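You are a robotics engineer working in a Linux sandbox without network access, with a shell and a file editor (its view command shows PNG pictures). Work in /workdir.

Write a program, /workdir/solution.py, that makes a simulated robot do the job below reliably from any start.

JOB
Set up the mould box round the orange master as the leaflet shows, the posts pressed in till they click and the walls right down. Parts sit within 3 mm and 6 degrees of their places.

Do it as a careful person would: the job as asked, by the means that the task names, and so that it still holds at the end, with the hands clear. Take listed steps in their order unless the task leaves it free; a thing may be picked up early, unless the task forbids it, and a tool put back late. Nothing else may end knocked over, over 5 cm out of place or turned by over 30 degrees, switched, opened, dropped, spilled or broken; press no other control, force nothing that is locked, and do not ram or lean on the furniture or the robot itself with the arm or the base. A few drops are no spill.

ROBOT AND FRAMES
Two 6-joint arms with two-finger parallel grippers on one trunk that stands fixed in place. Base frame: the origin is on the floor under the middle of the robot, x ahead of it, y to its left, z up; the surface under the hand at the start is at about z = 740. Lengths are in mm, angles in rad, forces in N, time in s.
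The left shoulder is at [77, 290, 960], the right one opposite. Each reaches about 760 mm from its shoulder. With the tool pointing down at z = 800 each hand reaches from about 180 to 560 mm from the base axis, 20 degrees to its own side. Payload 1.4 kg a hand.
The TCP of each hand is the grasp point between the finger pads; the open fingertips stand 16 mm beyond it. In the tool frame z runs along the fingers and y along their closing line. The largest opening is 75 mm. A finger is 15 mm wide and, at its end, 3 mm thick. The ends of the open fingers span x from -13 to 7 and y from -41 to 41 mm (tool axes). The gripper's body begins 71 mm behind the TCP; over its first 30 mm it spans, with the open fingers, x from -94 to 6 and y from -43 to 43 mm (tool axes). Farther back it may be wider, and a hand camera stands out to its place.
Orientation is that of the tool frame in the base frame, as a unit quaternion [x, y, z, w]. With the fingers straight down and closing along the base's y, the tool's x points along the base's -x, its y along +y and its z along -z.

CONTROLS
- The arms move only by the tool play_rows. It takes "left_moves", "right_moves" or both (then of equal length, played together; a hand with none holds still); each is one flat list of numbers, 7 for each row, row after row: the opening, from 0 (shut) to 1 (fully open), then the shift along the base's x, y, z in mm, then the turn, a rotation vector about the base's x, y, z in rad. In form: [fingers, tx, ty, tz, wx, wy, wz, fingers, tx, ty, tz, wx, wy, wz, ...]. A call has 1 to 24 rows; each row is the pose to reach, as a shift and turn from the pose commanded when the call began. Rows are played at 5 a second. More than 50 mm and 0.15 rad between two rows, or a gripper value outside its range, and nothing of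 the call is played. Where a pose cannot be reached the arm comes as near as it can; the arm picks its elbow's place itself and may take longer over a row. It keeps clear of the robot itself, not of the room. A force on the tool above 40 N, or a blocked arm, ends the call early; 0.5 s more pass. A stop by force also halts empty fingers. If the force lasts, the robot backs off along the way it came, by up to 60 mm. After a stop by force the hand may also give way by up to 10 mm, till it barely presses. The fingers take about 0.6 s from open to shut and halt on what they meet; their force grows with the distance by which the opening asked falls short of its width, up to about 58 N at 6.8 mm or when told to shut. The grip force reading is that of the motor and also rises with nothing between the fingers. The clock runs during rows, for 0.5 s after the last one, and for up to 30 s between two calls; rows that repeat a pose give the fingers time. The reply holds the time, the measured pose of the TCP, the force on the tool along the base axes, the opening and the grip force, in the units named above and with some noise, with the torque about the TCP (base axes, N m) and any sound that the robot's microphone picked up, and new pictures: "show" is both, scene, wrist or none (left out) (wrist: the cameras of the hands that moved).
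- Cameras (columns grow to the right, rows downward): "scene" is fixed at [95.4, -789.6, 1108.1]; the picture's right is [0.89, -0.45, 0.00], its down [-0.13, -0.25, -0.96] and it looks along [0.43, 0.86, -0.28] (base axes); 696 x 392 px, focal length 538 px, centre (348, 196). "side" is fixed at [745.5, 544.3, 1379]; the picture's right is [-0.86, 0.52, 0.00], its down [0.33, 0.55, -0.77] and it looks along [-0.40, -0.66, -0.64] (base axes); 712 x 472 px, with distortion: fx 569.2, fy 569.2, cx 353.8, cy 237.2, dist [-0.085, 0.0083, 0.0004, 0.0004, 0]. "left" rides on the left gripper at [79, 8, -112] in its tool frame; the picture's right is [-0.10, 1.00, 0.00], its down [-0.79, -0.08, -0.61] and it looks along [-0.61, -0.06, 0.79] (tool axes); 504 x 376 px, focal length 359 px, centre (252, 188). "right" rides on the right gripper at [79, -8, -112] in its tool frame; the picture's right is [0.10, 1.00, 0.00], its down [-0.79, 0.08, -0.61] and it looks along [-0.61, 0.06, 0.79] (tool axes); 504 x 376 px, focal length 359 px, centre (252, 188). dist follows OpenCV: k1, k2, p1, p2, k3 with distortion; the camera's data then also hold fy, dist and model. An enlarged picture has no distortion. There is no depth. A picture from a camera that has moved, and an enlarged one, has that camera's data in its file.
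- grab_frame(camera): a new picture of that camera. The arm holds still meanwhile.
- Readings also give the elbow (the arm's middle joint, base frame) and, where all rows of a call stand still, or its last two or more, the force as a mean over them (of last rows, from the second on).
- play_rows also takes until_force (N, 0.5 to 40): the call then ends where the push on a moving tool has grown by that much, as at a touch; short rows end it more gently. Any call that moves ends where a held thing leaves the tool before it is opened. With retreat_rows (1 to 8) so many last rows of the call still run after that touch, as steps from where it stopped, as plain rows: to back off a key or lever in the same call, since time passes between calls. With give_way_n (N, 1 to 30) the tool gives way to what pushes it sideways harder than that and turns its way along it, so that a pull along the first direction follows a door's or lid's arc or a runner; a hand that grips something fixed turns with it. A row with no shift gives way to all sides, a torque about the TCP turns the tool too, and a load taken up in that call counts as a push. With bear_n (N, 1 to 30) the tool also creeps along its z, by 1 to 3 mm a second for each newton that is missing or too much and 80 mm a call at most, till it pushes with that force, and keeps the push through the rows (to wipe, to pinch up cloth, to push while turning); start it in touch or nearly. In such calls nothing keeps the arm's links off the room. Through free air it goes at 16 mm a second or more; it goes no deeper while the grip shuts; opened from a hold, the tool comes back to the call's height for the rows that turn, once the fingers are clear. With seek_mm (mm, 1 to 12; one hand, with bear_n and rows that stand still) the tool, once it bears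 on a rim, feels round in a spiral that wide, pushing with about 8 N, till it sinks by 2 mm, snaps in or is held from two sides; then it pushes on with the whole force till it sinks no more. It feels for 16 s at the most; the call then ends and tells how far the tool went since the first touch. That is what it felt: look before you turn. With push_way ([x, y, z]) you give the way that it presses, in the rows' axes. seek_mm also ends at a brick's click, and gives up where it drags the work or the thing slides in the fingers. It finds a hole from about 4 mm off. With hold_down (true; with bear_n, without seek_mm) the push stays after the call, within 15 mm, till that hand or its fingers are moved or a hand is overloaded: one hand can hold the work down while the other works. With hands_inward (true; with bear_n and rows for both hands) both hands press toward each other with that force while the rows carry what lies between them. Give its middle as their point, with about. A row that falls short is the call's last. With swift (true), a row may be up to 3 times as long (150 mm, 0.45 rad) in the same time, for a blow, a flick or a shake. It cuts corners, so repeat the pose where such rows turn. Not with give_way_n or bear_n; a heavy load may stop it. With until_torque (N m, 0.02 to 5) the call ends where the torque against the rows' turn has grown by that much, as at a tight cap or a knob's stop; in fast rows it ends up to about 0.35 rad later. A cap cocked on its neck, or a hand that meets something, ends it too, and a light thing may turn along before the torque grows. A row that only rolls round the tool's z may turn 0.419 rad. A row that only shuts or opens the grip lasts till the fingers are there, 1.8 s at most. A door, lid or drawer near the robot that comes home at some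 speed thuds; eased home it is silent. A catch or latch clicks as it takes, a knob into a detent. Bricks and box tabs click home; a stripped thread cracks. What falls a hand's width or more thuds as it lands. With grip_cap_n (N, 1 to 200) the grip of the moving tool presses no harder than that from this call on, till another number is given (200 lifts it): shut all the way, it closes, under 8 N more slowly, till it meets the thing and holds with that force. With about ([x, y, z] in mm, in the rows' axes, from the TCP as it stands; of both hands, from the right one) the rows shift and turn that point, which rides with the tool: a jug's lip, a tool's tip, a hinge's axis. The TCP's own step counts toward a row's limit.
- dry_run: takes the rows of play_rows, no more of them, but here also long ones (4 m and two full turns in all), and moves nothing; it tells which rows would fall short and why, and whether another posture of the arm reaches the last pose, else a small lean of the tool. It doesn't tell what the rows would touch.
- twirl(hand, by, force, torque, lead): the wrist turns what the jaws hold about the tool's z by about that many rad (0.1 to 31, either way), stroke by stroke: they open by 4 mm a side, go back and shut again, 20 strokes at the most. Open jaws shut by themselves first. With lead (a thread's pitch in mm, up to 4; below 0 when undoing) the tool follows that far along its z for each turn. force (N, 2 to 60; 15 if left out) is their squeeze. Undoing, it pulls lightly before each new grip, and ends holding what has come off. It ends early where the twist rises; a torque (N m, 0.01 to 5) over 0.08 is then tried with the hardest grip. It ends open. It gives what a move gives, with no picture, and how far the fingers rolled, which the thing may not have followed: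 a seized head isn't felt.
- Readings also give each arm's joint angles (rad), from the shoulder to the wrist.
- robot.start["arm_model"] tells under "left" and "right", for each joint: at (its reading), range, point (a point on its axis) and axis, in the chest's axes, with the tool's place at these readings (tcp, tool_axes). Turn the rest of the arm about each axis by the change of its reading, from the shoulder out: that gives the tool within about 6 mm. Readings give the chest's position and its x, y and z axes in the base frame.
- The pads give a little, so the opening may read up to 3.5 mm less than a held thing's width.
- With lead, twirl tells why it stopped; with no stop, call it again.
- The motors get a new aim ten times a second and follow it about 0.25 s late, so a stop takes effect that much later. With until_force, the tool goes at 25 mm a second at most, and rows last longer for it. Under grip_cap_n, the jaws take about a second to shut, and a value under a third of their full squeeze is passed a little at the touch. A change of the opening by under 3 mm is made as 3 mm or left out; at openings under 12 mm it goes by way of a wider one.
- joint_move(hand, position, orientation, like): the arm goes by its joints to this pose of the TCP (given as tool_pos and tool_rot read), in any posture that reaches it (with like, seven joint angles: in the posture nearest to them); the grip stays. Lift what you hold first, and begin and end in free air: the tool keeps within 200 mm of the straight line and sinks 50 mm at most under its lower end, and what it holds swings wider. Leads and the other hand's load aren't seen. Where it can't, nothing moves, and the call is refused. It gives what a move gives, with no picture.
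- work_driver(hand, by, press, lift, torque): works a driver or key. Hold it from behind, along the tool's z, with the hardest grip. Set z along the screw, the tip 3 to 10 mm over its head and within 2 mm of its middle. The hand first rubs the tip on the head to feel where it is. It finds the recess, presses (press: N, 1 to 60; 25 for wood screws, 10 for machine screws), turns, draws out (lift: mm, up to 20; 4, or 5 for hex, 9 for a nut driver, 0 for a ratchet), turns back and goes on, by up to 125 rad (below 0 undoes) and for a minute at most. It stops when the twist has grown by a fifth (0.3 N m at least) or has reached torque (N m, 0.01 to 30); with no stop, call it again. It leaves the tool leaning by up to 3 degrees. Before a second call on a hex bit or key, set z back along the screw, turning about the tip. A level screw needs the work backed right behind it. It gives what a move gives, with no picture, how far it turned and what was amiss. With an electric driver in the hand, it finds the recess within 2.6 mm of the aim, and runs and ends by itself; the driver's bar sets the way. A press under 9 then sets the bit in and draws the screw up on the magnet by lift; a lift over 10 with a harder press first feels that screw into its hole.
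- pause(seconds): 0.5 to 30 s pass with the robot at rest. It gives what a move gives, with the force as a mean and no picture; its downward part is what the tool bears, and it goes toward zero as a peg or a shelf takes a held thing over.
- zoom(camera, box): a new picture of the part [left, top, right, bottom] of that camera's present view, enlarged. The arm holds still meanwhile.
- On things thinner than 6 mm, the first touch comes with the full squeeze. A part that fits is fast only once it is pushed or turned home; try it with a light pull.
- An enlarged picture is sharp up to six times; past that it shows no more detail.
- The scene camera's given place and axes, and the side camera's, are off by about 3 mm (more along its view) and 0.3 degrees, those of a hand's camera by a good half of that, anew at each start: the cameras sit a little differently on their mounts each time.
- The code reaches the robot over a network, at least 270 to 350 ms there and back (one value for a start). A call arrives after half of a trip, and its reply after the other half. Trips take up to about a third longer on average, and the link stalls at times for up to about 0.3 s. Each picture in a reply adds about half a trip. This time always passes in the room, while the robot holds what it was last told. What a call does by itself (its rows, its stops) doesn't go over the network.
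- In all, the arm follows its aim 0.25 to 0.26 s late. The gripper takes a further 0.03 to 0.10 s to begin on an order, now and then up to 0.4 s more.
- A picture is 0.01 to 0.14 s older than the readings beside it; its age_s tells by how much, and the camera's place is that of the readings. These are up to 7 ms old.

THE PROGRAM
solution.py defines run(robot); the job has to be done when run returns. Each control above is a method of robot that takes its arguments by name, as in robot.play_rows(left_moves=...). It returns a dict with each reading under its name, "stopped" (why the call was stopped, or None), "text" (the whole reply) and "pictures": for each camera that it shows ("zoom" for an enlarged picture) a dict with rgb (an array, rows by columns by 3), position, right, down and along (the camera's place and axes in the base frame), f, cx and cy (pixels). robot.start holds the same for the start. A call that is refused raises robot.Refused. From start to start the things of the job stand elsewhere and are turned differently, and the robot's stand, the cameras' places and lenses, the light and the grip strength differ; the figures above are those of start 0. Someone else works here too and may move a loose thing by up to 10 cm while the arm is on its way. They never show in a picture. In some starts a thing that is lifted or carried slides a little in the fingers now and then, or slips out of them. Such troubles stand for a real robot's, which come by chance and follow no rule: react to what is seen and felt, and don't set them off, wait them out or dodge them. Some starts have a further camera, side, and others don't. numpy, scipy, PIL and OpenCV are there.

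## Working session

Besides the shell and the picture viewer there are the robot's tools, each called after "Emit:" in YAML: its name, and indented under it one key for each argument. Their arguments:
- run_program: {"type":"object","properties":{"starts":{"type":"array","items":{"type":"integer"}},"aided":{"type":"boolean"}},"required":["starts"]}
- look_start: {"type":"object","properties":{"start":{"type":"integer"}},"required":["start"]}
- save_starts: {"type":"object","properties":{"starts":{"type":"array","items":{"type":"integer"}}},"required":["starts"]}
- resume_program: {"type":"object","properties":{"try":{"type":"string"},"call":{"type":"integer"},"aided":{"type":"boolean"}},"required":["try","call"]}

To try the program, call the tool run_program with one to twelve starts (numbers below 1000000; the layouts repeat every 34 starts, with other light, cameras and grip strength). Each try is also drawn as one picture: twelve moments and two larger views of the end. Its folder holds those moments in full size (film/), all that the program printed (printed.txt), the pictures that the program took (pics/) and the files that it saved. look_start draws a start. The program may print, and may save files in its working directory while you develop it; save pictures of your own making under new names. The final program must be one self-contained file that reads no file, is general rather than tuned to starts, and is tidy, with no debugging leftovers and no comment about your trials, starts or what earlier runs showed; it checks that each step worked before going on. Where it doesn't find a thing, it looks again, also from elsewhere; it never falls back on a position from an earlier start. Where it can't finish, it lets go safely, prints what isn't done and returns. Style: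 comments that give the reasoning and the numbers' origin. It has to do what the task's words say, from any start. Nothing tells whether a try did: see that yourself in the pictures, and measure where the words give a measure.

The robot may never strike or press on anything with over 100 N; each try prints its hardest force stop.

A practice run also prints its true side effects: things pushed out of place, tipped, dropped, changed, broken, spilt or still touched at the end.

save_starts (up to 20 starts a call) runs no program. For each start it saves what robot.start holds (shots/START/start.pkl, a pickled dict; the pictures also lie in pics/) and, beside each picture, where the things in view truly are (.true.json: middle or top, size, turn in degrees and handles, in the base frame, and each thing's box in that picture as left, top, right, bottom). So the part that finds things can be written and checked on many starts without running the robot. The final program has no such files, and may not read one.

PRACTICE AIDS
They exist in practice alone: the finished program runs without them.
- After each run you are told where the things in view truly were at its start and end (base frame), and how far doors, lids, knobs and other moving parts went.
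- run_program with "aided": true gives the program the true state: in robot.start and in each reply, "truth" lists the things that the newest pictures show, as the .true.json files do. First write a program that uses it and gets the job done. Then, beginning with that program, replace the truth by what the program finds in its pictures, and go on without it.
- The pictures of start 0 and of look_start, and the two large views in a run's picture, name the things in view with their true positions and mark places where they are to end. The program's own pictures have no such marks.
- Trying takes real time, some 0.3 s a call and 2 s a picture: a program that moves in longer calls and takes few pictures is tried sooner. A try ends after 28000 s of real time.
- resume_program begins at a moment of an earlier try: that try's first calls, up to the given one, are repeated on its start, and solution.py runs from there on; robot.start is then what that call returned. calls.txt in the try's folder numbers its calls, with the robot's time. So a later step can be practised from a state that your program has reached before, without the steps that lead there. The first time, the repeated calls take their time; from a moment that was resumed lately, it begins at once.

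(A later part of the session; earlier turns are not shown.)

```bash
cd /workdir; cat src/e_plan.py
```

```text
# ---------------------------------------------------------------- where the hand fits

ROOM = 10.0         # more room than this makes no difference
PLAYS = (9, 4)      # gap between each open finger and the part: as wanted, and in a tight spot


def clearance(tools, width, things):
    """For each tool pose the least room (mm) between the hand and things or furniture."""
    points, keep_off = hand_points(int(width))
    top = max([TABLE] + [apply(thing.T, thing.kind.corners)[:, 2].max() for thing in things]) + ROOM
    room = np.full(len(tools), ROOM)
    for first in range(0, len(tools), 200):
        some = tools[first:first + 200]
        world = (points @ some[:, :3, :3].transpose(0, 2, 1) + some[:, None, :3, 3]).astype(np.float32)
        x, z = world[:, :, 0], world[:, :, 2]
        platform = np.maximum(x - 186, z - 910)       # the robot's own ends at x 160, z 890, and it keeps off by itself
        least = (np.minimum(z - TABLE, platform) - keep_off).min(1)
        which, point = np.nonzero((z < top) & (least > -ROOM)[:, None])
        low = world[which, point]
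        for thing in things:
            reach = np.linalg.norm(thing.kind.corners - thing.kind.middle, axis=1).max() + ROOM
            near = ((low - thing.middle.astype(np.float32)) ** 2).sum(1) < reach ** 2
            if near.any():
                distance = thing.kind.bulk.distance(apply(inv(thing.T), low[near]))
                np.minimum.at(least, which[near], distance - keep_off[point[near]])
        room[first:first + 200] = np.minimum(least, ROOM)
    return room


def tool_costs(arm, tools, width, things, rise, sight=None, spare=0.03):
    """How awkward each tool pose is (inf: impossible), and the opening to use.

    The tool must be able to rise straight by `rise`, and from up there its camera should show the points in `sight`.
    Each joint keeps `spare` rad off its limit.
    """
    raised = tools.copy()
    raised[:, 2, 3] += rise
    q, margin = arm.solve(tools)
    margin = np.minimum(margin, arm.solve(raised)[1])
    # Past 60 degrees the wrist's yaw nears the posture where pitch and roll are one axis.
    able = np.flatnonzero((margin > spare) & (tools[:, 2, 2] < -0.4) & (np.abs(q[:, 4] - np.pi / 2) < 1.1))
    costs, openings, shut = np.full(len(tools), np.inf), np.zeros(len(tools)), np.zeros(len(tools))
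    # The open fingers may straddle something that they would meet as they shut.
    shut[able] = clearance(tools[able], width, things)
    able = able[shut[able] > -1]
    for play, extra in zip(PLAYS, (0, 1)):
        opening = min(width + 2 * play, 75)
        room = np.minimum(clearance(tools[able], opening, things), shut[able])
        cost = np.where(room > -1, extra + 4 / np.maximum(room, 1) + 8 * np.maximum(1 - room, 0) + 0.12 / np.clip(margin[able], 0.03, 0.5), np.inf)
        better = cost < costs[able]
        costs[able[better]], openings[able[better]] = cost[better], opening
        able = able[room < np.minimum(shut[able], ROOM / 2)]
    for T in arm.shunned:
        costs += 2.5 * ((np.linalg.norm(tools[:, :3, 3] - T[:3, 3], axis=1) < 30) & ((tools[:, :3, :3] * T[:3, :3]).sum((1, 2)) > 2.95))
    if sight is not None:
        costs += 0.15 / (arm.sees(raised, sight) + 0.01)
    return costs, openings


def grip_costs(arm, kind, poses, things, rise, wanted=None, sight=None):
    """For each of the part's poses and each way to hold it: the cost, tool pose and opening of its best like turn."""
    tools = np.asarray(poses)[:, None, None] @ kind.turns[None, None] @ kind.holds[None, :, None]
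    costs, openings = np.full(tools.shape[:3], np.inf), np.zeros(tools.shape[:3])
    for width in np.unique(kind.widths):
        some = (kind.widths == width) & (True if wanted is None else wanted)
        if some.any():
            found = tool_costs(arm, tools[:, some].reshape(-1, 4, 4), width, things, rise, sight)
            costs[:, some], openings[:, some] = (a.reshape(len(tools), -1, len(kind.turns)) for a in found)
    i, j = np.indices(costs.shape[:2])
    best = costs.argmin(2)
    return costs[i, j, best], tools[i, j, best], openings[i, j, best]


# ---------------------------------------------------------------- what to move next

LIFT = 16.0         # straight up by this much, a part is free of its holder
HOVER = 7.0         # the gap at which a part is lined up over its lead-in: two of the joints' jerks
AWKWARD = 8.0       # from this cost on, a move is weighed against laying the part down and taking it anew


class Move:
    """One arm takes a thing by one of its holds and sets it down at a goal: a place on the plate, or on the table.

    With no goal it only takes it.
    """

    def __init__(self, cost, arm, thing, hold_index, tool, opening, goal=None, place=None):
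        self.cost, self.arm, self.thing, self.tool, self.opening, self.goal, self.place = cost, arm, thing, tool, opening, goal, place
        kind, self.grip = thing.kind, inv(thing.T) @ tool
        self.settled, self.width = kind.holds[kind.settled[hold_index]], kind.widths[kind.settled[hold_index]]
        # The normal of the faces that are gripped, in the thing's axes.
        self.across = (self.grip @ inv(kind.holds[hold_index]) @ self.settled)[:3, 1]


def pick_costs(arm, kind, poses, things, wanted=None):
    costs, tools, openings = grip_costs(arm, kind, poses, things, LIFT, wanted)
    # Gripped askew, the bridge swings round on the table, and shouldn't sweep anything along.
    for i, j in np.argwhere(np.isfinite(costs) & ~kind.square) if kind is BRIDGE else []:
        swung = apply(tools[i, j] @ inv(kind.holds[kind.settled[j]]), kind.shape.points)
        if swung[:, 0].max() > arm.far + 15 or any(thing.kind.bulk.distance(apply(inv(thing.T), swung)).min() < 4 for thing in things):
            costs[i, j] += AWKWARD
    return costs + kind.costs, tools, openings


def landmarks(plate):
    """Points all over the plate's top: the more of them a picture holds, the better it tells the plate's place."""
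    return apply(plate.T, [(x, y, PLATE_TOP) for x in range(-80, 81, 20) for y in range(-66, 67, 22)])


def put_costs(arm, kind, poses, things, wanted, plate=None):
    """For each pose, on the plate if that is given, and each hold by which the thing was taken: the cost of setting it there."""
    rise, sight = (kind.entry + HOVER, landmarks(plate)) if plate else (LIFT, None)
    return grip_costs(arm, kind, poses, things, rise, np.isin(np.arange(len(wanted)), kind.settled[wanted]), sight)[0][:, kind.settled]


def end_costs(arm, kind, things, plate, places):
    """For each hold that lies flat on the pads: the least cost of building the part in at one of the places."""
    return np.where(kind.square, put_costs(arm, kind, plate.T @ places, things, kind.square, plate).min(0), np.inf)


def free_spots(things, size, bare):
    """Points of the table that were seen to be bare and where a thing of this radius has room, roomiest first."""
    spots = np.array([(x, y, TABLE + 8) for x in range(250, 600, 35) for y in range(-260, 430, 35)])
    room = np.min([thing.kind.bulk.distance(apply(inv(thing.T), spots)) for thing in things], 0) - size
    order = np.argsort(-np.minimum(room, 45) + 0.02 * np.hypot(spots[:, 0] - 420, spots[:, 1]))
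    return (spot * [1, 1, 0] for spot in spots[order[room[order] > 14]] if bare(spot, size + 8))


def direct_moves(arms, things, part, plate, places):
    """The cheapest move of a part to each of the places that it can be brought to."""
    kind, others, moves = part.kind, [thing for thing in things if thing is not part], []
    for arm in arms:
        (picks,), (tools,), (openings,) = pick_costs(arm, kind, [part.T], others)
        for costs, place in zip(picks + put_costs(arm, kind, plate.T @ places, others, np.isfinite(picks), plate), places):
            best = costs.argmin()
            if np.isfinite(costs[best]):
                moves.append(Move(costs[best], arm, part, best, tools[best], openings[best], plate.T @ place, place))
    return moves


def stopovers(arms, things, kind, plate, places, bare):
    """For one free spot after another: the ways to rest a part there, and what it costs to bring it on to one of the places."""
    ends = [end_costs(arm, kind, things, plate, places) for arm in arms]
    rest = next(T for T in kind.rests if apply(T, kind.corners)[:, 2].min() < TABLE + 1.5)
    yaws = [0] if kind.round else np.arange(0, 360 if rest[2, 2] < 0.5 else 180, 20)
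    for spot in islice(free_spots(things, np.hypot(*apply(rest, kind.corners)[:, :2].T).max(), bare), 80):
        poses = np.array([pose(rot_z(yaw * DEG), spot) @ rest for yaw in yaws])
        onward = np.min([(pick_costs(arm, kind, poses, things, np.isfinite(end))[0] + end).min(1) for arm, end in zip(arms, ends)], 0)
        if np.isfinite(onward).any():
            yield poses[np.isfinite(onward)], onward[np.isfinite(onward)]


def detour(arms, things, part, plate, places, bare):
    """The cheapest move that lays a part down where it can be taken anew and brought to one of the places, or None."""
    kind, others, best = part.kind, [thing for thing in things if thing is not part], None
    picks = [(arm, *(a[0] for a in pick_costs(arm, kind, [part.T], others))) for arm in arms]
    picks = [pick for pick in picks if np.isfinite(pick[1]).any()]
    for tried, (poses, onward) in enumerate(stopovers(arms, others, kind, plate, places, bare) if picks else []):
        if best is not None and tried > 24:
            break
        for arm, costs, tools, openings in picks:
            costs = costs + put_costs(arm, kind, poses, others, np.isfinite(costs)) + onward[:, None]
            i, j = np.unravel_index(costs.argmin(), costs.shape)
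            if costs[i, j] < (best.cost if best else np.inf):
                best = Move(costs[i, j], arm, part, j, tools[j], openings[j], poses[i])
    return best


def cheapest_move(arms, things, parts, plate, places, bare):
    """The cheapest move of one of these like parts to, or toward, one of the places; or None."""
    best = min((move for part in parts for move in direct_moves(arms, things, part, plate, places)),
               key=lambda move: move.cost, default=None)
    # A wall stood on the table is easily knocked over, so it makes no stopover.
    if (best is None or best.cost > AWKWARD) and parts[0].kind not in (WHITE, BLUE):
        for part in parts:
            move = detour(arms, things, part, plate, places, bare)
            if move and move.cost + 2 < (best.cost if best else np.inf):
                return move
    return best


def pick_up(arms, things, parts, plate, places):
    """The cheapest way to take one of the parts at all, best so that the other hand can take it over and build it in; or None."""
    moves = []
    for part, (arm, other) in product(parts, (arms, arms[::-1])):
        kind, others = part.kind, [thing for thing in things if thing is not part]
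        (costs,), (tools,), (openings,) = pick_costs(arm, kind, [part.T], others)
        order = np.argsort(costs)[:np.isfinite(costs).sum()]
        order = order[np.sort(np.unique(kind.settled[order], return_index=True)[1])]
        if len(order):
            k, total = handy(arm, other, kind, kind.settled[order], costs[order], end_costs(other, kind, others, plate, places) + kind.costs)
            moves.append(Move(total, arm, part, order[k], tools[order[k]], openings[order[k]]))
    return min(moves, key=lambda move: move.cost, default=None)


def first_of_two(arms, things, parts, plate, places):
    """Of two like parts and two places, the direct move that is cheapest together with the one that must follow; or None."""
    def total(move):
        after = [thing for thing in things if thing is not move.thing] + [Thing(move.thing.kind, move.goal)]
        left = places[[not np.array_equal(place, move.place) for place in places]]
        following = direct_moves(arms, after, parts[move.thing is parts[0]], plate, left)
        return move.cost + min([other.cost for other in following] + [3 * AWKWARD])
    return min((move for part in parts for move in direct_moves(arms, things, part, plate, places)), key=total, default=None)


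def next_move(arms, things, parts, plate, places, bare):
    """The move to make next for one of these like parts, or None."""
    kind, hardness = parts[0].kind, []
    if kind in (WHITE, BLUE) and len(parts) == len(places) == 2:
        return first_of_two(arms, things, parts, plate, places) or pick_up(arms, things, parts, plate, places)
    standing = [part for part in parts if not part.lying]
    for i, place in enumerate(places):
        filled = [thing for thing in things if thing not in parts] + [Thing(kind, plate.T @ T) for T in np.delete(places, i, 0)]
        hardness.append(min((end_costs(arm, kind, filled, plate, place[None]) + kind.costs).min() for arm in arms))
    # The place that would be hardest to get at once the others are filled goes first.
    for i in np.argsort(hardness)[::-1] if standing else []:
        move = cheapest_move(arms, things, standing, plate, places[i:i + 1], bare)
        if move:
            return move
    # A lying post is first stood loosely in whichever socket suits a slanting hand, and taken on from there.
    return cheapest_move(arms, things, parts, plate, places, bare) or pick_up(arms, things, parts, plate, places)


# ---------------------------------------------------------------- from hand to hand

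def backed(tools, by=70.0):
    """Tool poses drawn back along the fingers, far enough to be clear of a part that they held."""
    return tools @ pose(None, [0, 0, -by])


def spacing(arm, q, other, other_q):
    """The least gap between the two arms, over these postures of each."""
    (points, sizes), (balls, radii) = arm.body(q), other.body(other_q)
    return (np.linalg.norm(points[:, None] - balls, axis=2) - sizes[:, None] - radii).min()


def takeovers(kind, in_hand, width, order):
    """The holds in this order by which a second hand keeps clear of the one that holds the part, as they come and go.

    Gives each hold's index, its tool pose in the first hand's tool axes, and the opening to come with.
    """
    hand = hand_shape(min(round(width) + 12, 75), True)
    for i, turn in product(order, kind.turns[::1 + kind.round]):
        T, opening = in_hand @ turn @ kind.holds[i], min(int(kind.widths[i]) + 2 * PLAYS[0], 75)
        points, keep_off = hand_points(opening)
        if all((hand.distance(apply(U, points)) - keep_off).min() > 3 for U in (T, backed(T, 25), backed(T, 50), shifted(T, 25 * UP), shifted(T, 50 * UP))):
            yield i, T, opening


def mid_air_costs(arm, tools):
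    """How awkward it is to come to each tool pose along the fingers, which shouldn't point upward."""
    q, margin = arm.solve(tools)
    margin = np.minimum(margin, arm.solve(backed(tools))[1])
    able = (margin > 0.08) & (np.abs(q[:, 4] - np.pi / 2) < 1.0) & (tools[:, 2, 2] < 0.1)
    return np.where(able, 0.3 / np.clip(margin, 0.08, 0.6) + tools[:, 2, 2], np.inf)


def offers(giver, in_hand, width, taker, kind, worth):
    """The ways to pass on a part that is held thus, cheapest first; `worth` is what each hold will cost the taker afterwards.

    Gives the cost, the giver's tool pose, and the index of the taker's hold, its tool pose and its opening.
    """
    tools = np.tile(np.eye(4), (12000, 1, 1))
    tools[:, :3, :3] = Rotation.random(len(tools), 0).as_matrix()
    middles = np.random.default_rng(0).uniform([340, -120, TABLE + 200], [520, 120, TABLE + 280], (len(tools), 3))
    tools[:, :3, 3] = middles - tools[:, :3, :3] @ apply(in_hand, kind.middle)
    own = mid_air_costs(giver, tools)
    tools, own, found, offered = tools[np.isfinite(own)], own[np.isfinite(own)], [], set()
    for i, T, opening in takeovers(kind, in_hand, width, np.flatnonzero(np.isfinite(worth) & kind.square)):
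        costs = own + mid_air_costs(taker, tools @ T) + worth[i]
        found += [(costs[k], tools[k], i, tools[k] @ T, opening) for k in np.argsort(costs)[:4] if np.isfinite(costs[k])]
    for cost, tool, i, taking, opening in sorted(found, key=lambda offer: offer[0]):
        (given, gone), (taken, coming) = giver.solve([tool, backed(tool)])[0], taker.solve([taking, backed(taking)])[0]
        # At the meeting itself the balls that stand for the hands may overlap.
        if (i not in offered and spacing(giver, given, taker, taken) > -25 and spacing(giver, given, taker, np.linspace(coming, taker.berth, 8)) > 0
                and spacing(taker, taken, giver, np.linspace(gone, giver.berth, 8)) > 0):
            offered.add(i)
            yield cost, tool, i, taking, opening


def handy(giver, taker, kind, holds, costs, ends):
    """Which of these holds, cheapest first, is best for passing the part to a hand that builds it in; and the whole cost."""
    totals = []
    for i, cost in islice(zip(holds, costs), 60 if np.isfinite(ends).any() else 1):
        totals.append(cost + next(offers(giver, inv(kind.holds[i]), kind.widths[i], taker, kind, ends), [5 * AWKWARD])[0])
        if totals[-1] < cost + AWKWARD:
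            break
    return np.argmin(totals), min(totals)


def meeting(giver, taker, things, plate, places):
    """Where the giver should hold its part out, and the taker's move; or None."""
    thing, kind = giver.held, giver.held.kind
    back, ends = (end_costs(arm, kind, [other for other in things if other is not thing], plate, places) for arm in (giver, taker))
    offer = next(offers(giver, giver.in_hand, giver.width, taker, kind, ends + kind.costs), None)
    if offer is None:
        # A hand that can't build the part in holds it out in its turn.
        interim = list(offers(giver, giver.in_hand, giver.width, taker, kind, 5 * AWKWARD + kind.costs))
        if not interim:
            return None
        offer = interim[handy(taker, giver, kind, [i for _, _, i, _, _ in interim], [cost for cost, *_ in interim], back + kind.costs)[0]]
    cost, tool, i, taking, opening = offer
    thing.T = tool @ giver.in_hand
    return tool, Move(cost, taker, thing, i, taking, opening)
```

```bash
cd /workdir; ls runs | tail -5; ls runs/021* | head -20; cat t52.py; cat t51.py; cat nl.py | head -60
```

```text
021_start129
021_start131
021_start132
021_start134
021_start135
runs/021_start114:
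calls.txt
film
film.png
log.pkl
pics
printed.txt
solution.py

runs/021_start116:
calls.txt
film
film.png
log.pkl
pics
printed.txt
solution.py

runs/021_start118:
calls.txt
import sys,pickle,numpy as np
from dev import *
def aims(run):
    D=pickle.load(open(run+'/log.pkl','rb')); st=D['log'][0][2]
    K={s:Kinematics(st,s) for s in('left','right')}; T={}; out=[]
    for i,(n,kw,r) in enumerate(D['log']):
        if 'refused' in r: continue
        if n=='joint_move': T[kw['hand']]=pose(Rotation.from_quat(kw['orientation']).as_matrix(),kw['position'])
        if n=='play_rows':
            sd='left' if 'left_moves' in kw else 'right'
            if r['stopped'] or 'out of reach' in r['text']: T.pop(sd,None)
            if sd not in T: continue
            m=kw[sd+'_moves'][-6:]; T[sd]=nudged(T[sd],np.array(m[:3]),np.array(m[3:]))
            lb=Kinematics.LEAST_BEND; Kinematics.LEAST_BEND=0.05; a=K[sd].inverse(T[sd])[0][0]; Kinematics.LEAST_BEND=lb
            q=np.array(r[sd+'_joint angles'])[Kinematics.USED]
            out.append((i,sd,a,q,K[sd].forward(q)[:3,3]-r[sd+'_tool_pos'],len(kw[sd+'_moves'])//7))
    return out
if __name__=='__main__':
  for i,sd,a,q,e,n in aims(sys.argv[1]):
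    if int(sys.argv[2])<=i<=int(sys.argv[3]) and sd==sys.argv[4]: print(i,n,'bend %.2f'%(q[2]+np.arctan2(245,60)-np.pi/2),'aim-q',np.degrees(a-q).round(1),'model-read',e.round(1))
import sys,pickle,numpy as np
from dev import *
D=pickle.load(open(sys.argv[1]+'/log.pkl','rb')); lo,hi=int(sys.argv[2]),int(sys.argv[3])
N={}
for n in D['notes']:
    if n[1] in('nudge','hover'): N.setdefault(n[0],[]).append((n[1],np.round(n[2],1).tolist()))
for i in range(lo,hi):
    n,kw,r=D['log'][i]
    if n=='play_rows':
        sd='left' if 'left_moves' in kw else 'right'; q=np.array(r[sd+'_joint angles'])[Kinematics.USED]
        bend=q[2]+np.arctan2(245,60)-np.pi/2
        print(i,sd[0],len(kw[sd+'_moves'])//7,np.round(np.degrees(q),1).tolist(),'bend %.2f'%bend,np.round(kw[sd+'_moves'][-6:-3],1).tolist(),[l[:90] for l in r['text'].split('\n') if 'short' in l or 'reach' in l or 'note' in l])
    for x in N.get(i,[]): print('      ',*x)
import sys,pickle,numpy as np
from scipy.spatial.transform import Rotation
np.set_printoptions(precision=1,suppress=True,linewidth=220)
def g(A,B): return np.r_[B[:3,3]-A[:3,3],np.degrees(Rotation.from_matrix(B[:3,:3]@A[:3,:3].T).as_rotvec())]
def d6(v): v=np.array(np.r_[v],float); v[3:]=np.degrees(v[3:]); return v
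MID={'post':23.5,'master':16,'white wall':26,'blue wall':26,'bridge':9,'funnel':23}
def terr(D,i,held,P,tool):
    tr=D['log'][i][2].get('truth')
    if not tr or not held: return ()
    T=tool@held[1]; m=T[:3,3]+T[:3,2]*MID[held[0]]
    pl=[t for t in tr if 'base plate' in t['name']]; pa=[t for t in tr if held[0] in t['name'] and 'holder' not in t['name']]
    if not pl or not pa: return ()
    pa=min(pa,key=lambda t:np.linalg.norm(t['centre']-m))
    e=(m-P[:3,3]-[0,0,12])-(np.array(pa['centre'])-pl[0]['centre'])
    R=T[:3,:3] if held[0] in('white wall','blue wall','bridge') else np.eye(3)
    return ('ERR',e@R)
def jerr(D,i,name,T,P):
    """estimate - truth of the part relative to the plate"""
    tr=None
    for j in (i,i-1):
        tr=D['log'][j][2].get('truth')
        if tr and any('base plate' in t['name'] for t in tr) and any(name in t['name'] for t in tr): break
    if not tr: return ()
    m=T[:3,3]+T[:3,2]*MID[name]
    pl=[t for t in tr if 'base plate' in t['name']]; pa=[t for t in tr if name in t['name'] and 'holder' not in t['name']]
    if not pl or not pa: return ()
    pa=min(pa,key=lambda t:np.linalg.norm(t['centre']-m))
    e=(m-P[:3,3]-[0,0,12])-(np.array(pa['centre'])-pl[0]['centre'])
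    R=T[:3,:3] if name in('white wall','blue wall','bridge') else np.eye(3)
    return ('ERR',e@R)
def show(d,lo=0,hi=10**9,only=None,skip=('spot','examine','cand','confirm','holders','things','nudge')):
    D=pickle.load(open(d+'/log.pkl','rb'))
    held=None
    for n in D['notes']:
        i,k=n[:2]; a=n[2:]
        if k=='held': held=(a[1],a[4] if a[2]>0.4 else a[3])
        if k=='move' or k=='placed': held=None
        if not lo<=i<=hi or (k not in only if only else k in skip): continue
        if k=='plate': a=(a[0][0],'%.2f'%a[1],g(a[2],a[3]))
        elif k=='joint': a=(a[0],np.array2string(a[1],precision=2),a[2],g(a[3],a[4]))+jerr(D,i,a[0],a[4],a[5])
        elif k=='held': a=(a[1],'%.2f'%a[2],g(a[3],a[4]))
        elif k=='take': a=(a[0],a[1],g(a[2],a[3]),a[5])
        elif k=='move': a=(a[0],a[1],'%.1f'%a[2],'tilt %.0f'%np.degrees(np.arccos(-a[3][2,2])),None if a[4] is None else a[4][:2,3])
        elif k in('landed',): a=(d6(a[0]),)
        elif k=='gripped': a=(a[0],d6(a[1]))
        elif k in('sunk0','sunk','pressed','off'): a=(d6(a[0]),)+a[1:]
        elif k=='press':
            r=D['log'][i][2]; sd='left' if 'left_moves' in D['log'][i][1] else 'right'
            a=(a[0],d6(a[1]),r[sd+'_wrist_force'],[l for l in r['text'].split('\n') if 'heard' in l])
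        elif k=='placed': a=(a[0],'%.2f'%a[1],d6(a[2]))
        elif k=='cand': a=(a[1],'%.2f %.2f'%a[2:4],a[4][:3,3])
        elif k=='confirm': a=(a[0],'%.2f %.1f'%a[1:3],a[3][:3,3])
        elif k=='check': a=(a[0],a[1],'%.2f %.2f'%a[2:4],d6(a[4]))
        elif k=='fallen?': a=(a[0],'%.2f'%a[1],a[2])
        elif k=='fallen': a=(a[0],'%.2f'%a[1])+((a[2][:3,3],'up',np.round(a[2][2,:3],2).tolist()) if a[2] is not None else ())
        elif k=='pass': a=(a[0],a[1],'%.1f'%a[2],a[3][:3,3],'z',np.round(a[3][:3,2],2).tolist(),'taker z',np.round(a[4][:3,2],2).tolist())
        elif k=='examine': a=(a[0][0],a[1],a[2][:3,3],' '.join('%.2f'%f[1] for f in a[3]),g(a[2],max(a[3],key=lambda f:f[1])[0]))
        print(i,k,*a)
    return D
if __name__=='__main__':
```

```bash
cd /workdir; cat src/b_vision.py
```

```text
# ---------------------------------------------------------------- shapes

def box_corners(x, y, z):
    return np.array([[a, b, c] for a in x for b in y for c in z], float)


def ring(radius, z, n=20):
    a = np.arange(n) * 2 * np.pi / n
    return np.stack([radius * np.cos(a), radius * np.sin(a), np.full(n, float(z))], 1)


def rectangle(hx, hy, z, at=(0, 0)):
    return np.array([[-hx, -hy, z], [hx, -hy, z], [hx, hy, z], [-hx, hy, z]], float) + [*at, 0]


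class Shape:
    """Convex solids, which hide and collide, and points on the edges that show in a picture."""

    def __init__(self):
        self.solids, self.corners, self.flanks = [], [], []
        self.points, self.tangents, self.weights = np.zeros((0, 3)), np.zeros((0, 3)), np.zeros(0)

    def solid(self, corners):
        corners = np.asarray(corners, float)
        self.solids.append(np.unique(ConvexHull(corners).equations.round(5), axis=0))
        self.corners.append(corners)
        return self

    def add(self, points, tangents, weight):
        self.points = np.vstack([self.points, points])
        self.tangents = np.vstack([self.tangents, np.broadcast_to(tangents, np.shape(points))])
        self.weights = np.r_[self.weights, np.full(len(points), float(weight))]

    def line(self, a, b, step, trim=0.0, weight=1.0):
        a, b = np.array(a, float), np.array(b, float)
        t = unit(b - a)
        a, b = a + trim * t, b - trim * t
        n = max(1, int(round(np.linalg.norm(b - a) / step)))
        self.add(a + ((np.arange(n) + 0.5) / n)[:, None] * (b - a), t, weight)

    def loop(self, corners, step, trim=0.0, weight=1.0):
        for a, b in zip(corners, np.roll(corners, -1, 0)):
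            self.line(a, b, step, trim, weight)

    def circle(self, radius, z, n, weight=1.0):
        points = ring(radius, z, n)
        self.add(points, unit(np.cross(UP, points)), weight)

    def flank(self, r0, z0, r1, z1, n, weight=1.0):
        """A cone about the z axis: its outline depends on where it is seen from."""
        self.flanks.append((r0, z0, r1, z1, n, weight))

    def join(self, other, T):
        """Takes in another shape at pose T; a round one has to stand on the z axis."""
        for corners, planes in zip(other.corners, other.solids):
            self.corners.append(apply(T, corners))
            self.solids.append(planes @ inv(T))
        self.points, self.weights = np.vstack([self.points, apply(T, other.points)]), np.r_[self.weights, other.weights]
        self.tangents = np.vstack([self.tangents, other.tangents @ T[:3, :3].T])
        self.flanks += [(r0, z0 + T[2, 3], r1, z1 + T[2, 3], n, weight) for r0, z0, r1, z1, n, weight in other.flanks]

    def edges(self, eye):
        """Edge points, their directions and weights for an eye given in the shape's axes."""
        points, tangents, weights = [self.points], [self.tangents], [self.weights]
        for r0, z0, r1, z1, n, weight in self.flanks:
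            c = (r0 + (r1 - r0) * (eye[2] - z0) / (z1 - z0)) / max(np.hypot(*eye[:2]), 1e-6)
            if abs(c) < 0.97:
                for a in np.arctan2(eye[1], eye[0]) + np.array([-1, 1]) * np.arccos(c):
                    p0, p1 = (np.array([r * np.cos(a), r * np.sin(a), z]) for r, z in ((r0, z0), (r1, z1)))
                    points.append(p0 + ((np.arange(n) + 0.5) / n)[:, None] * (p1 - p0))
                    tangents.append(np.tile(unit(p1 - p0), (n, 1)))
                    weights.append(np.full(n, weight))
        return np.vstack(points), np.vstack(tangents), np.concatenate(weights)

    def hides(self, eye, points, grow):
        """Which of the points (shape's axes) lie behind or in the solids grown by `grow` mm."""
        hidden = np.zeros(len(points), bool)
        rays = points - eye
        for planes in self.solids:
            outside = planes[:, :3] @ eye + planes[:, 3] - grow
            rate = rays @ planes[:, :3].T
            t = -outside / np.where(np.abs(rate) < 1e-9, 1e-9, rate)
            enter = np.where(rate < 0, t, 0).max(1)
            hidden |= np.maximum(enter, 0) < np.minimum(np.where(rate >= 0, t, 1).min(1), 1)
        return hidden

    def distance(self, points):
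        """Distance of the points (shape's axes) from the solids; never too large, below 0 inside."""
        return np.min([(points @ p[:, :3].T + p[:, 3]).max(-1) for p in self.solids], 0)


# ---------------------------------------------------------------- pictures

class View:
    """A picture without distortion, with the pose of its camera (x right, y down, z along)."""

    def __init__(self, picture):
        self.f, self.centre = picture["f"], np.array([picture["cx"], picture["cy"]]) - 0.5
        rgb = np.ascontiguousarray(picture["rgb"])
        if picture.get("dist") is not None:
            K = np.array([[self.f, 0, self.centre[0]], [0, picture.get("fy", self.f), self.centre[1]], [0, 0, 1]])
            square = K.copy()
            square[1, 1] = self.f
            rgb = cv2.undistort(rgb, K, np.array(picture["dist"], float), None, square)
        self.rgb = rgb
        self.size = np.array(rgb.shape[1::-1])
        u, _, vt = np.linalg.svd(np.stack([picture["right"], picture["down"], picture["along"]], 1))
        self.pose = pose(u @ vt, picture["position"])
        self.blurred, self.maps, self.covers = {}, {}, []

    def smooth(self, sigma):
        if sigma not in self.blurred:
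            # The root evens out the contrast of edges on dark and on bright things.
            level = np.sqrt(self.rgb.astype(np.float32) + 8) * 20
            self.blurred[sigma] = cv2.GaussianBlur(level, (0, 0), sigma)
        return self.blurred[sigma]

    def tints(self):
        """Logs of red over green, blue over green and brightness, each less the wooden table's."""
        if "tints" not in self.maps:
            level = np.log(cv2.GaussianBlur(self.rgb.astype(np.float32), (0, 0), 1.0) + 4)
            tints = np.dstack([level[..., 0] - level[..., 1], level[..., 2] - level[..., 1], level.mean(2)])
            wood = ((tints > [-0.05, -0.7, 4.6]) & (tints < [0.4, -0.11, 6])).all(2)
            self.maps["tints"] = tints - np.median(tints[wood] if wood.any() else tints.reshape(-1, 3), 0)
        return self.maps["tints"]

    def clear(self):
        """1 where a pixel isn't hidden by the camera's own hand, else 0."""
        if "clear" not in self.maps:
            mask = np.ones(self.size[::-1], np.float32)
            for shape, place, _ in self.covers:
                for corners in shape.corners:
                    pixels = np.clip(self.project(apply(place, corners)), -9000, 9000)
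                    cv2.fillConvexPoly(mask, cv2.convexHull(pixels.astype(np.int32)), 0)
            self.maps["clear"] = cv2.erode(mask, np.ones((5, 5)))
        return self.maps["clear"]

    def edge_map(self, blur):
        """For 8 directions of an edge's normal: how near (0 to 1) each pixel is to a clear edge, on a scale of `blur` px."""
        if blur not in self.maps:
            level = self.smooth(1.0)
            gx, gy = (cv2.Sobel(level, -1, *order, ksize=1, scale=0.5) for order in ((1, 0), (0, 1)))
            xx, yy, xy = (gx * gx).sum(2), (gy * gy).sum(2), (gx * gy).sum(2)
            angle, slope = 0.5 * np.arctan2(2 * xy, xx - yy), np.sqrt((xx + yy + np.hypot(xx - yy, 2 * xy)) / 2)
            here, across = np.dstack(np.meshgrid(*map(np.arange, self.size))), np.dstack([np.cos(angle), np.sin(angle)])
            crest = (slope >= sample(slope, here + across)) & (slope >= sample(slope, here - across))
            strength = crest * slope ** 2 / (slope ** 2 + 5.0 ** 2)
            layers = [(strength * np.exp(-0.5 * (wrap(angle - k * np.pi / 8, np.pi) / 0.28) ** 2)).astype(np.float32) for k in range(8)]
            fall = np.exp(-0.5 * (np.arange(-2 * blur, 2 * blur + 1) / blur) ** 2)
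            for axis in (1, 2):
                layers = np.max([w * np.roll(layers, k - 2 * blur, axis) for k, w in enumerate(fall.astype(np.float32))], 0)
            self.maps[blur] = layers
        return self.maps[blur]

    def move(self, correction):
        self.pose = correction @ self.pose
        self.covers = [(shape, correction @ T, margin) for shape, T, margin in self.covers]

    def pixels(self, points):
        """Pixels of points given in the camera's axes."""
        return self.centre + self.f * points[..., :2] / np.maximum(points[..., 2:], 1.0)

    def project(self, points):
        return self.pixels(apply(inv(self.pose), points))

    def inside(self, pixels, border=0):
        return ((pixels >= border) & (pixels <= self.size - 1 - border)).all(-1)

    def on_level(self, pixels, z):
        """Where the rays through these pixels meet the height z."""
        rays = np.c_[(np.atleast_2d(pixels) - self.centre) / self.f, np.ones(len(np.atleast_2d(pixels)))] @ self.pose[:3, :3].T
        return self.pose[:3, 3] + rays * ((z - self.pose[2, 3]) / np.minimum(rays[:, 2], -1e-3))[:, None]


def sample(image, pixels):
    """Bilinear values of an image at pixels (..., 2)."""
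    flat = pixels.reshape(-1, 2).astype(np.float32)
    padded = np.zeros((-(-max(len(flat), 1) // 1024) * 1024, 2), np.float32)
    padded[:len(flat)] = flat
    values = cv2.remap(image, padded.reshape(-1, 1024, 2), None, cv2.INTER_LINEAR, borderMode=cv2.BORDER_REPLICATE)
    return values.reshape(len(padded), -1)[:len(flat)].reshape(pixels.shape[:-1] + image.shape[2:])


def visible_edges(view, shape, T, covers=()):
    """Edge points and directions (shape's axes) and weights that the view shows of a shape at pose T.

    `covers` lists (shape, pose, margin) of what may stand in the way.
    """
    eye = apply(inv(T), view.pose[:3, 3])
    points, tangents, weights = shape.edges(eye)
    world = apply(T, points)
    local = apply(inv(view.pose), world)
    keep = view.inside(view.pixels(local), 3) & (local[:, 2] > 20)
    keep &= np.abs((unit(points - eye) * tangents).sum(1)) < 0.985
    keep[keep] = ~shape.hides(eye, points[keep], -0.12)
    for other, place, margin in covers:
        back = inv(place)
        keep[keep] = ~other.hides(apply(back, view.pose[:3, 3]), apply(back, world[keep]), margin)
    return points[keep], tangents[keep], weights[keep]


def outline(view, T, points, tangents):
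    """Camera-frame points, pixels and picture normals of edge points of a shape at pose T."""
    M = inv(view.pose) @ T
    local = apply(M, points)
    pixels = view.pixels(local)
    along = unit(view.pixels(local + 0.1 * tangents @ M[:3, :3].T) - pixels)
    return local, pixels, along[:, ::-1] * [1, -1]


def edge_candidates(view, pixels, normals, reach, sigma):
    """The colour steps within `reach` px along each normal: offsets and strengths (0 to 1), (n, 4) each."""
    step = 0.5 * max(1.0, sigma)
    n = int(np.ceil(reach / step)) + 2
    across = np.arange(-n, n + 1) * step
    along = normals[:, ::-1] * [1, -1]
    grid = pixels[:, None, None] + across[None, :, None, None] * normals[:, None, None]
    grid = grid + (np.array([-1.5, 0, 1.5]) * max(1.0, sigma))[None, None, :, None] * along[:, None, None]
    colour = sample(view.smooth(sigma), grid)
    profile = colour.mean(2)
    slope = np.linalg.norm(profile[:, 2:] - profile[:, :-2], axis=2) / (2 * step)
    sideways = np.linalg.norm(colour[:, 2:-2, 2] - colour[:, 2:-2, 0], axis=2) / (3 * max(1.0, sigma))
    a, b, c = slope[:, :-2], slope[:, 1:-1], slope[:, 2:]
    # A step of 14 levels counts half; steps that run across the model's edge count nothing.
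    height = np.maximum(b - 1.5 * sideways, 0) * np.hypot(sigma, 0.8) * 2.5
    strength = np.where((b >= a) & (b > c), height ** 2 / (height ** 2 + 14.0 ** 2), 0)
    strength *= view.inside(grid[:, 2:-2, 1], 1)
    offset = across[2:-2] + step * 0.5 * (a - c) / np.minimum(a - 2 * b + c, -1e-6)
    best = np.argsort(-strength - 1e-4 * height, 1)[:, :4]
    strength = np.take_along_axis(strength, best, 1)
    return np.where(strength > 0, np.take_along_axis(offset, best, 1), 0), strength


def soft_match(offsets, strengths, predicted, width):
    """For each edge point the offset that the candidates agree on, and how well they support it."""
    weight = strengths * np.exp(-0.5 * ((offsets - predicted[:, None]) / width) ** 2)
    sharp = weight ** 2
    return (sharp * offsets).sum(1) / (sharp.sum(1) + 1e-30), weight.max(1)


def twist_rows(view, local, normals, pivot):
    """How far (px) each edge point moves along its normal per shift and turn (base axes) about `pivot`."""
    R = view.pose[:3, :3]
    push = np.c_[normals, -(normals * local[:, :2]).sum(1) / local[:, 2]] * (view.f / local[:, 2:]) @ R.T
    return np.c_[push, np.cross(apply(view.pose, local) - pivot, push)]


def shown(view, shape, T, covers):
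    """The share of the edges that face the camera which lie in the picture and behind nothing."""
    eye = apply(inv(T), view.pose[:3, 3])
    points, _, weights = shape.edges(eye)
    return visible_edges(view, shape, T, [*view.covers, *covers])[2].sum() / weights[~shape.hides(eye, points, -0.12)].sum()


def doubt(pivot, spread, axes=np.eye(3)):
    """How far off something may be: shifts (mm) along `axes`, then turns (degrees) about them through the pivot."""
    frame = np.kron(np.eye(2), axes)
    return pivot, frame @ np.diag((np.array(spread) * [1, 1, 1, DEG, DEG, DEG]) ** -2.0) @ frame.T


def fit_together(sights, doubts, reach):
    """Lays the edges of shapes on those of pictures, which are first sought within `reach` mm.

    A sight is (view, shape, pose, covers, the indices of the doubts that move the shape in that view).
    Gives a correction (4 x 4, base frame) for each doubt, and for each sight the share of its edges that were met.
    """
    def corrections():
        return [pose(rot(twist[3:]), pivot + twist[:3]) @ pose(None, -pivot) for (pivot, _), twist in zip(doubts, twists)]

    twists, prior = np.zeros((len(doubts), 6)), block_diag(*[information for _, information in doubts])
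    scales = np.array([view.f / np.linalg.norm(apply(T, shape.points.mean(0)) - view.pose[:3, 3]) for view, shape, T, _, _ in sights])
    finest = np.maximum(2.0, 0.6 * scales)
    widest = np.maximum(reach * scales, finest)
    for spans in [*np.geomspace(widest, finest, 2 + int(2 * np.log(widest / finest).max())), finest]:
        terms, supports = {}, np.zeros(len(sights))
        for i, (view, shape, T, covers, indices) in enumerate(sights):
            for k in indices:
                T = corrections()[k] @ T
            points, tangents, weights = visible_edges(view, shape, T, [*view.covers, *covers])
            if len(points) >= 12:
                local, pixels, normals = outline(view, T, points, tangents)
                rows = np.hstack([twist_rows(view, local, normals, pivot + twists[k, :3]) * (k in indices) for k, (pivot, _) in enumerate(doubts)])
                terms[i] = rows, weights, edge_candidates(view, pixels, normals, spans[i], max(0.7, round(min(spans[i] / 6, 3) * 2) / 2))
        step = np.zeros(twists.size)
        for narrowing in np.geomspace(0.6, 0.28, 4):
            information, pull = prior.copy(), -prior @ twists.ravel()
            for i, (rows, weights, candidates) in terms.items():
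                found, agreed = soft_match(*candidates, rows @ step, narrowing * spans[i])
                # Neighbouring points err alike, so an outline is worth about 40 separate ones at most.
                trust = weights * agreed / (narrowing * spans[i]) ** 2 / max(1, weights.sum() / 40)
                information += rows.T @ (rows * trust[:, None])
                pull += rows.T @ (trust * found)
                supports[i] = (weights * agreed).sum() / weights.sum()
            step = np.linalg.solve(information, pull)
        twists += step.reshape(-1, 6)
    return corrections(), supports


def fit(seen, shape, T, spread, reach, axes=np.eye(3)):
    """The pose near T at which a shape fits the pictures in `seen`, a list of (view, covers); and how well, in the mean."""
    sights = [(view, shape, T, covers, [0]) for view, covers in seen]
    corrections, supports = fit_together(sights, [doubt(apply(T, shape.points.mean(0)), spread, axes)], reach)
    return corrections[0] @ T, supports.mean()


def best_fit(seen, shape, T, others, spread, reach, axes=np.eye(3)):
    """Fits from T and from other poses that the thing may have jumped to, which have to fit clearly better."""
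    def merit(found):
        return found[1] - 0.05 * min(np.linalg.norm(apply(found[0], shape.points) - apply(T, shape.points), axis=1).mean() / 6, 1)
    return max((fit(seen, shape, start, spread, r, axes) for start, r in [(T, reach), (T, reach / 2), *product(others, [2.5])]), key=merit)


def sweep(view, shape, poses, shifts, covers=(), most=4):
    """Tries each pose at many shifts, 2 mm apart, in a wide picture; gives those where most edges meet the picture's."""
    found = []
    for T in poses:
        points, tangents, weights = visible_edges(view, shape, T, [*view.covers, *covers])
        if len(points) >= 12:
            some = np.searchsorted(np.cumsum(weights), (np.arange(150) + 0.5) / 150 * weights.sum())
            local, _, normals = outline(view, T, points[some], tangents[some])
            pixels = view.pixels(local + (shifts @ view.pose[:3, :3])[:, None])
            layer = np.round(np.arctan2(normals[:, 1], normals[:, 0]) / (np.pi / 8)) % 8
            edges = view.edge_map(int(np.clip(round(view.f / np.median(local[:, 2])), 1, 4))).reshape(-1, view.size[0])
            scores = (sample(edges, pixels + layer[:, None] * [0, view.size[1]]) * view.inside(pixels, 1)).mean(1)
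            for _ in range(2):
                found.append((scores.max(), shifted(T, shifts[scores.argmax()])))
                scores[np.linalg.norm(shifts - shifts[scores.argmax()], axis=1) < 4.5] = 0
    return [T for _, T in sorted(found, key=lambda entry: -entry[0])[:most]]


def lattice(x, y, z):
    """Points 2 mm apart in a box of these half sizes."""
    return np.array(list(product(*(np.arange(-(half // 2) * 2, half + 0.1, 2.0) for half in (x, y, z)))))
```

```bash
cd /workdir; export OMP_NUM_THREADS=1 OPENBLAS_NUM_THREADS=1; cat runs/021_start129/printed.txt | head -30; python3 nl.py runs/021_start129 0 2000 move,trouble,placed,hover,sunk,pressed | cut -c1-170 | head -150
```

```text
cal 14 1.6 [array([ 0.3,  0.3, -0.3,  0.2,  1.4, -2.8]), array([0. , 0.3, 0.2, 2.4, 0.5, 1.2])]
TROUBLE Trouble the post isn't under the hand 341
TROUBLE Moved the post isn't where it was 350
TROUBLE Moved the master slipped out 437
TROUBLE Trouble the white wall can't be set there as it is held 592
The mould box is set up.
cpu 265 s, wall 1531 s, 1086 calls {'play_rows': [631, 823.4], 'joint_move': [4, 1.6], 'grab_frame': [244, 141.6], 'zoom': [207, 129.1]}
182 move post left 2.6 tilt 36 [-55. -42.]
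197 hover [-2.2  1.5 -0.5  0.1  0.4  0.4]
200 hover [-0.6  0.2 -0.4  0.   0.2  0.5]
204 sunk [ 0.2  0.   1.   0.1 -0.2  0.6]
211 move post right 3.2 tilt 54 [55. 42.]
230 hover [-0.9  4.  -0.5  0.5  0.2  0.3]
237 hover [-0.8  1.5 -0.4  0.3 -0.1  0.1]
244 hover [ 0.2  0.2 -0.7  0.3 -0.6  0.2]
248 sunk [-0.2  0.1  1.5 -0.4  0.2  0.2]
254 placed post 0.59 [-0.3 -0.2  1.2 -0.4 -0.1  0. ]
254 move post right 1.6 tilt 0 [-55.  42.]
271 hover [1.7 1.5 0.2 0.1 0.  0.5]
275 hover [ 0.4 -1.  -0.2 -0.3  0.1  0.4]
279 sunk [-0.4  0.1  1.6  0.   0.1 -0.3]
285 move post left 3.2 tilt 42 [ 55. -42.]
304 hover [ 1.3 -3.  -0.4 -0.4 -0.3 -0.2]
307 hover [-0.6 -0.6 -0.3 -0.2 -0.2  0. ]
311 sunk [ 0.5  0.9  1.1  1.1 -0.1 -0. ]
317 placed post 0.50 [ 0.5 -0.6  2.2  0.1  0.1 -0.3]
317 move post left 1.5 tilt 0 [ 55. -42.]
332 move post left 4.8 tilt 110 None
340 trouble the post isn't under the hand
343 move post left 7.3 tilt 110 None
349 trouble the post isn't where it was
362 move post left 4.3 tilt 90 None
377 move post right 3.0 tilt 54 [55. 42.]
398 hover [ 0.9  1.3 -0.5  0.5 -0.2 -0.6]
402 sunk [-0.3 -0.1  1.3 -0.2  0.1 -0.2]
408 placed post 0.60 [-0.3 -0.4  1.2 -0.3  0.1 -0.2]
408 move post right 1.4 tilt 0 [55. 42.]
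424 move master left 2.9 tilt 43 [0. 0.]
436 trouble the master slipped out
451 move master left 2.8 tilt 43 [0. 0.]
465 hover [-1.8 -0.7 -0.9 -0.   0.2  0. ]
469 hover [-0.2  0.1 -1.   0.   0.1  0. ]
473 sunk [-0.4  0.8  0.   0.5  0.2  0.3]
476 pressed [-0.3  0.6  0.1  0.   0.1  0.2] False
482 placed master 0.59 [-0.2  0.2 -0.1 -0.3 -0.2 -0. ]
482 move white wall right 1.9 tilt 0 [ 0. 42.]
507 hover [ 4.1 -0.2 -0.7 -0.1 -0.2 -0.5]
514 hover [ 2.2  1.9  0.1  0.1  0.2 -0.1]
521 hover [-0.9 -0.1 -0.2 -0.1  0.8 -0.1]
526 sunk [ 0.1 -0.7 28.9 -0.8  0.5 -0.1]
530 pressed [ 0.1 -0.1  0.5  0.5  0.7  0.1] False
536 placed white wall 0.84 [-0.  -0.1 -0.1 -0.3  0.1 -0.1]
536 move white wall right 3.1 tilt 12 [  0. -42.]
556 hover [ 2.6  3.3 -1.2  0.3  0.6 -0.5]
563 hover [-2.1  1.5 -0.1 -0.8  2.2 -0.2]
570 hover [ 2.7  0.2 -0.3 -0.7  1.3 -0.1]
577 hover [-2.  -1.6 -0.5 -0.6  2.6 -0.2]
584 hover [-2.2 -2.5 -2.3 -0.4  2.8 -0.4]
590 sunk [-3.7 -4.8 51.9  1.  -0.2 -0.1]
591 trouble the white wall can't be set there as it is held
603 hover [ 4.9  3.3 -1.6  0.8  0.3 -0.4]
610 hover [ 2.4  1.1  1.5 -0.5  0.9 -0.3]
617 hover [-8.9 -5.8 -2.1 -1.3  3.  -0.1]
620 hover [ 4.3  0.2 -1.7  0.6  0.4 -0.7]
627 hover [ 0.6  1.4  0.3 -0.5  1.3  0. ]
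632 sunk [-0.7  0.3 24.8 -0.   1.1  0.1]
636 pressed [-0.9 -2.7  0.6 -2.5  1.4  0.5] False
642 placed white wall 0.68 [-0.3  0.4  3.7  0.2 -0.2 -0.1]
642 move white wall left 2.8 tilt 24 [  0. -42.]
653 pressed [-0.1 -0.2  1.7  1.3  1.6 -0.7] False
655 pressed [-0.  -0.   1.6  1.6  1.3 -0.6] False
657 pressed [ 0.3 -0.3  0.9  2.   1.5 -0.7] False
662 placed white wall 0.71 [-0.8  0.7  2.4  0.2 -0.   0.1]
662 move white wall left 2.8 tilt 24 [  0. -42.]
671 pressed [-1.1  0.1  1.5  1.1  1.  -0.7] False
676 placed white wall 0.65 [-1.3  1.3  3.3  0.9  0.9 -0.3]
676 move white wall left 2.8 tilt 24 [  0. -42.]
685 pressed [-2.   0.   1.4  0.8  1.7 -0.5] False
690 placed white wall 0.62 [-1.3  1.3  3.2  0.8  0.7 -0.2]
690 move white wall left 2.8 tilt 24 [  0. -42.]
699 pressed [-4.5  0.2 -0.3  0.1  4.9 -0.6] False
704 placed white wall 0.78 [-0.3  1.   2.2  0.2 -0.3  0.1]
704 move white wall left 2.8 tilt 24 [  0. -42.]
713 pressed [ 0.2 -0.1  1.1  1.   1.2 -0.6] False
718 placed white wall 0.75 [-0.5  0.8  2.3  0.3 -0.  -0.1]
718 move white wall left 2.8 tilt 24 [  0. -42.]
727 pressed [-0.4 -0.2  0.8  1.4  1.7 -1. ] False
732 placed white wall 0.75 [-0.4  0.8  2.3  0.3 -0.2 -0. ]
732 move white wall left 2.8 tilt 24 [  0. -42.]
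741 pressed [-0.4  0.8  1.8  1.8  1.7 -0.7] False
743 pressed [-0.2  0.6  1.9  1.7  1.2 -0.6] False
745 pressed [ 0.   0.2  0.9  1.9  1.4 -0.6] False
750 placed white wall 0.72 [-0.6  0.6  2.2  0.1 -0.2  0.4]
750 move white wall left 2.8 tilt 24 [  0. -42.]
759 pressed [-0.2 -0.2  1.4  0.9  1.2 -0.5] False
764 placed white wall 0.73 [-0.5  0.7  2.5  0.4 -0.  -0. ]
764 move white wall left 2.8 tilt 24 [  0. -42.]
773 pressed [-0.7  0.6  1.8  1.5  1.4 -0.8] False
775 pressed [ 0.  -0.1  0.8  1.4  1.2 -0.6] False
780 placed white wall 0.74 [-0.8  0.9  2.5  0.3 -0.1  0.1]
780 move white wall left 2.8 tilt 24 [  0. -42.]
789 pressed [-0.4  0.   1.4  0.8  1.1 -0.6] False
794 placed white wall 0.74 [-0.6  0.8  2.5  0.4  0.  -0. ]
794 move white wall left 2.8 tilt 24 [  0. -42.]
803 pressed [-1.2  0.1  1.4  1.1  0.9 -0.6] False
808 placed white wall 0.61 [-1.4  1.3  3.1  0.7  0.7 -0.2]
808 move white wall left 2.8 tilt 24 [  0. -42.]
817 pressed [ 0.8 -1.2  1.4  0.6  1.3 -0.7] False
822 placed white wall 0.73 [-0.2  0.8  2.1  0.2 -0.2  0.1]
822 move white wall left 2.8 tilt 24 [  0. -42.]
831 pressed [-1.2 -0.2  1.2  0.7  1.2 -0.6] False
836 placed white wall 0.61 [-1.4  1.3  3.1  0.6  0.6 -0.3]
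836 move white wall left 2.8 tilt 24 [  0. -42.]
845 pressed [ 0.8 -0.9  2.   1.6  1.8 -0.8] False
847 pressed [ 0.9 -1.2  1.3  1.6  1.7 -0.7] False
852 placed white wall 0.72 [-0.8  0.6  2.3  0.3  0.   0. ]
852 move white wall left 2.8 tilt 24 [  0. -42.]
861 pressed [-0.   0.2  1.4  1.5  1.3 -0.8] False
866 placed white wall 0.76 [-0.3  0.8  2.4  0.3 -0.1  0. ]
866 move white wall left 2.8 tilt 24 [  0. -42.]
875 pressed [ 0.2 -0.3  1.7  0.7  1.1 -0.6] False
877 pressed [ 0.3 -0.3  1.6  1.1  1.1 -0.6] False
879 pressed [ 0.3 -0.6  1.1  1.1  1.2 -0.5] False
884 placed white wall 0.73 [-0.6  0.7  2.4  0.3 -0.   0.1]
884 move white wall left 2.8 tilt 24 [  0. -42.]
893 pressed [-0.7  0.2  1.7  0.8  1.7 -0.6] False
895 pressed [ 0.5 -0.4  1.6  0.9  0.9 -0.5] False
897 pressed [ 0.1 -0.2  1.7  1.3  0.7 -0.5] False
905 hover [-1.2  1.1 -1.1 -0.1 -0.   0.1]
910 sunk [-0.3  0.3 31.1 -0.4  0.5  0. ]
914 pressed [ 0.8 -0.5 -0.2 -0.  -0.4 -0.3] False
920 placed white wall 0.81 [ 0.1  0.  -0.1  0.5 -0.3  0.1]
920 move blue wall right 2.2 tilt 24 [-55.   0.]
937 hover [ 2.7  2.3 -2.3  0.2 -0.2 -0.5]
944 hover [-0.4  0.6 -1.1  0.1  0.  -0. ]
949 sunk [ 0.5 -0.4 30.2 -0.  -0.1  0.3]
953 pressed [ 1.5  0.8 -0.9 -0.2 -0.2  0.6] False
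959 placed blue wall 0.49 [-0.2  0.3 -0.1  0.1 -0.2 -0.2]
959 move blue wall right 2.0 tilt 12 [55.  0.]
976 hover [ 0.3  4.2 -1.4  0.3 -0.1  0.2]
982 hover [-0.3 -0.2  0.3 -0.1  0.2 -0.4]
987 sunk [-0.5 -0.8 29.6  0.2  0.9 -0.3]
991 pressed [ 0.2  0.3 -0.3  0.3  0.3  0. ] False
997 placed blue wall 0.69 [ 0.8  0.5 -0.2 -0.  -0.2  0.5]
997 move bridge right 8.7 tilt 45 [0. 0.]
1022 hover [-0.5 -0.2 -0.4 -0.4  0.7 -0.7]
1026 sunk [ 0.  -0.4  1.3 -0.6  0.4  0.2]
1029 pressed [ 0.  -0.2  1.4 -0.4  0.1  0.3] False
1035 placed bridge 0.61 [-0.1 -0.6  0.9 -1.5  1.   0.1]
1035 move funnel left 2.7 tilt 43 [0. 0.]
1052 hover [ 0.  -1.3 -0.2  0.1 -0.  -0. ]
1056 sunk [-2.7  1.4  3.3  0.4  1.2 -0.2]
1059 pressed [ 0.2 -0.7  0.8 -0.5  0.1 -0. ] False
1065 placed funnel 0.50 [ 0.2 -1.   0.9  0.   0.3  0. ]
```

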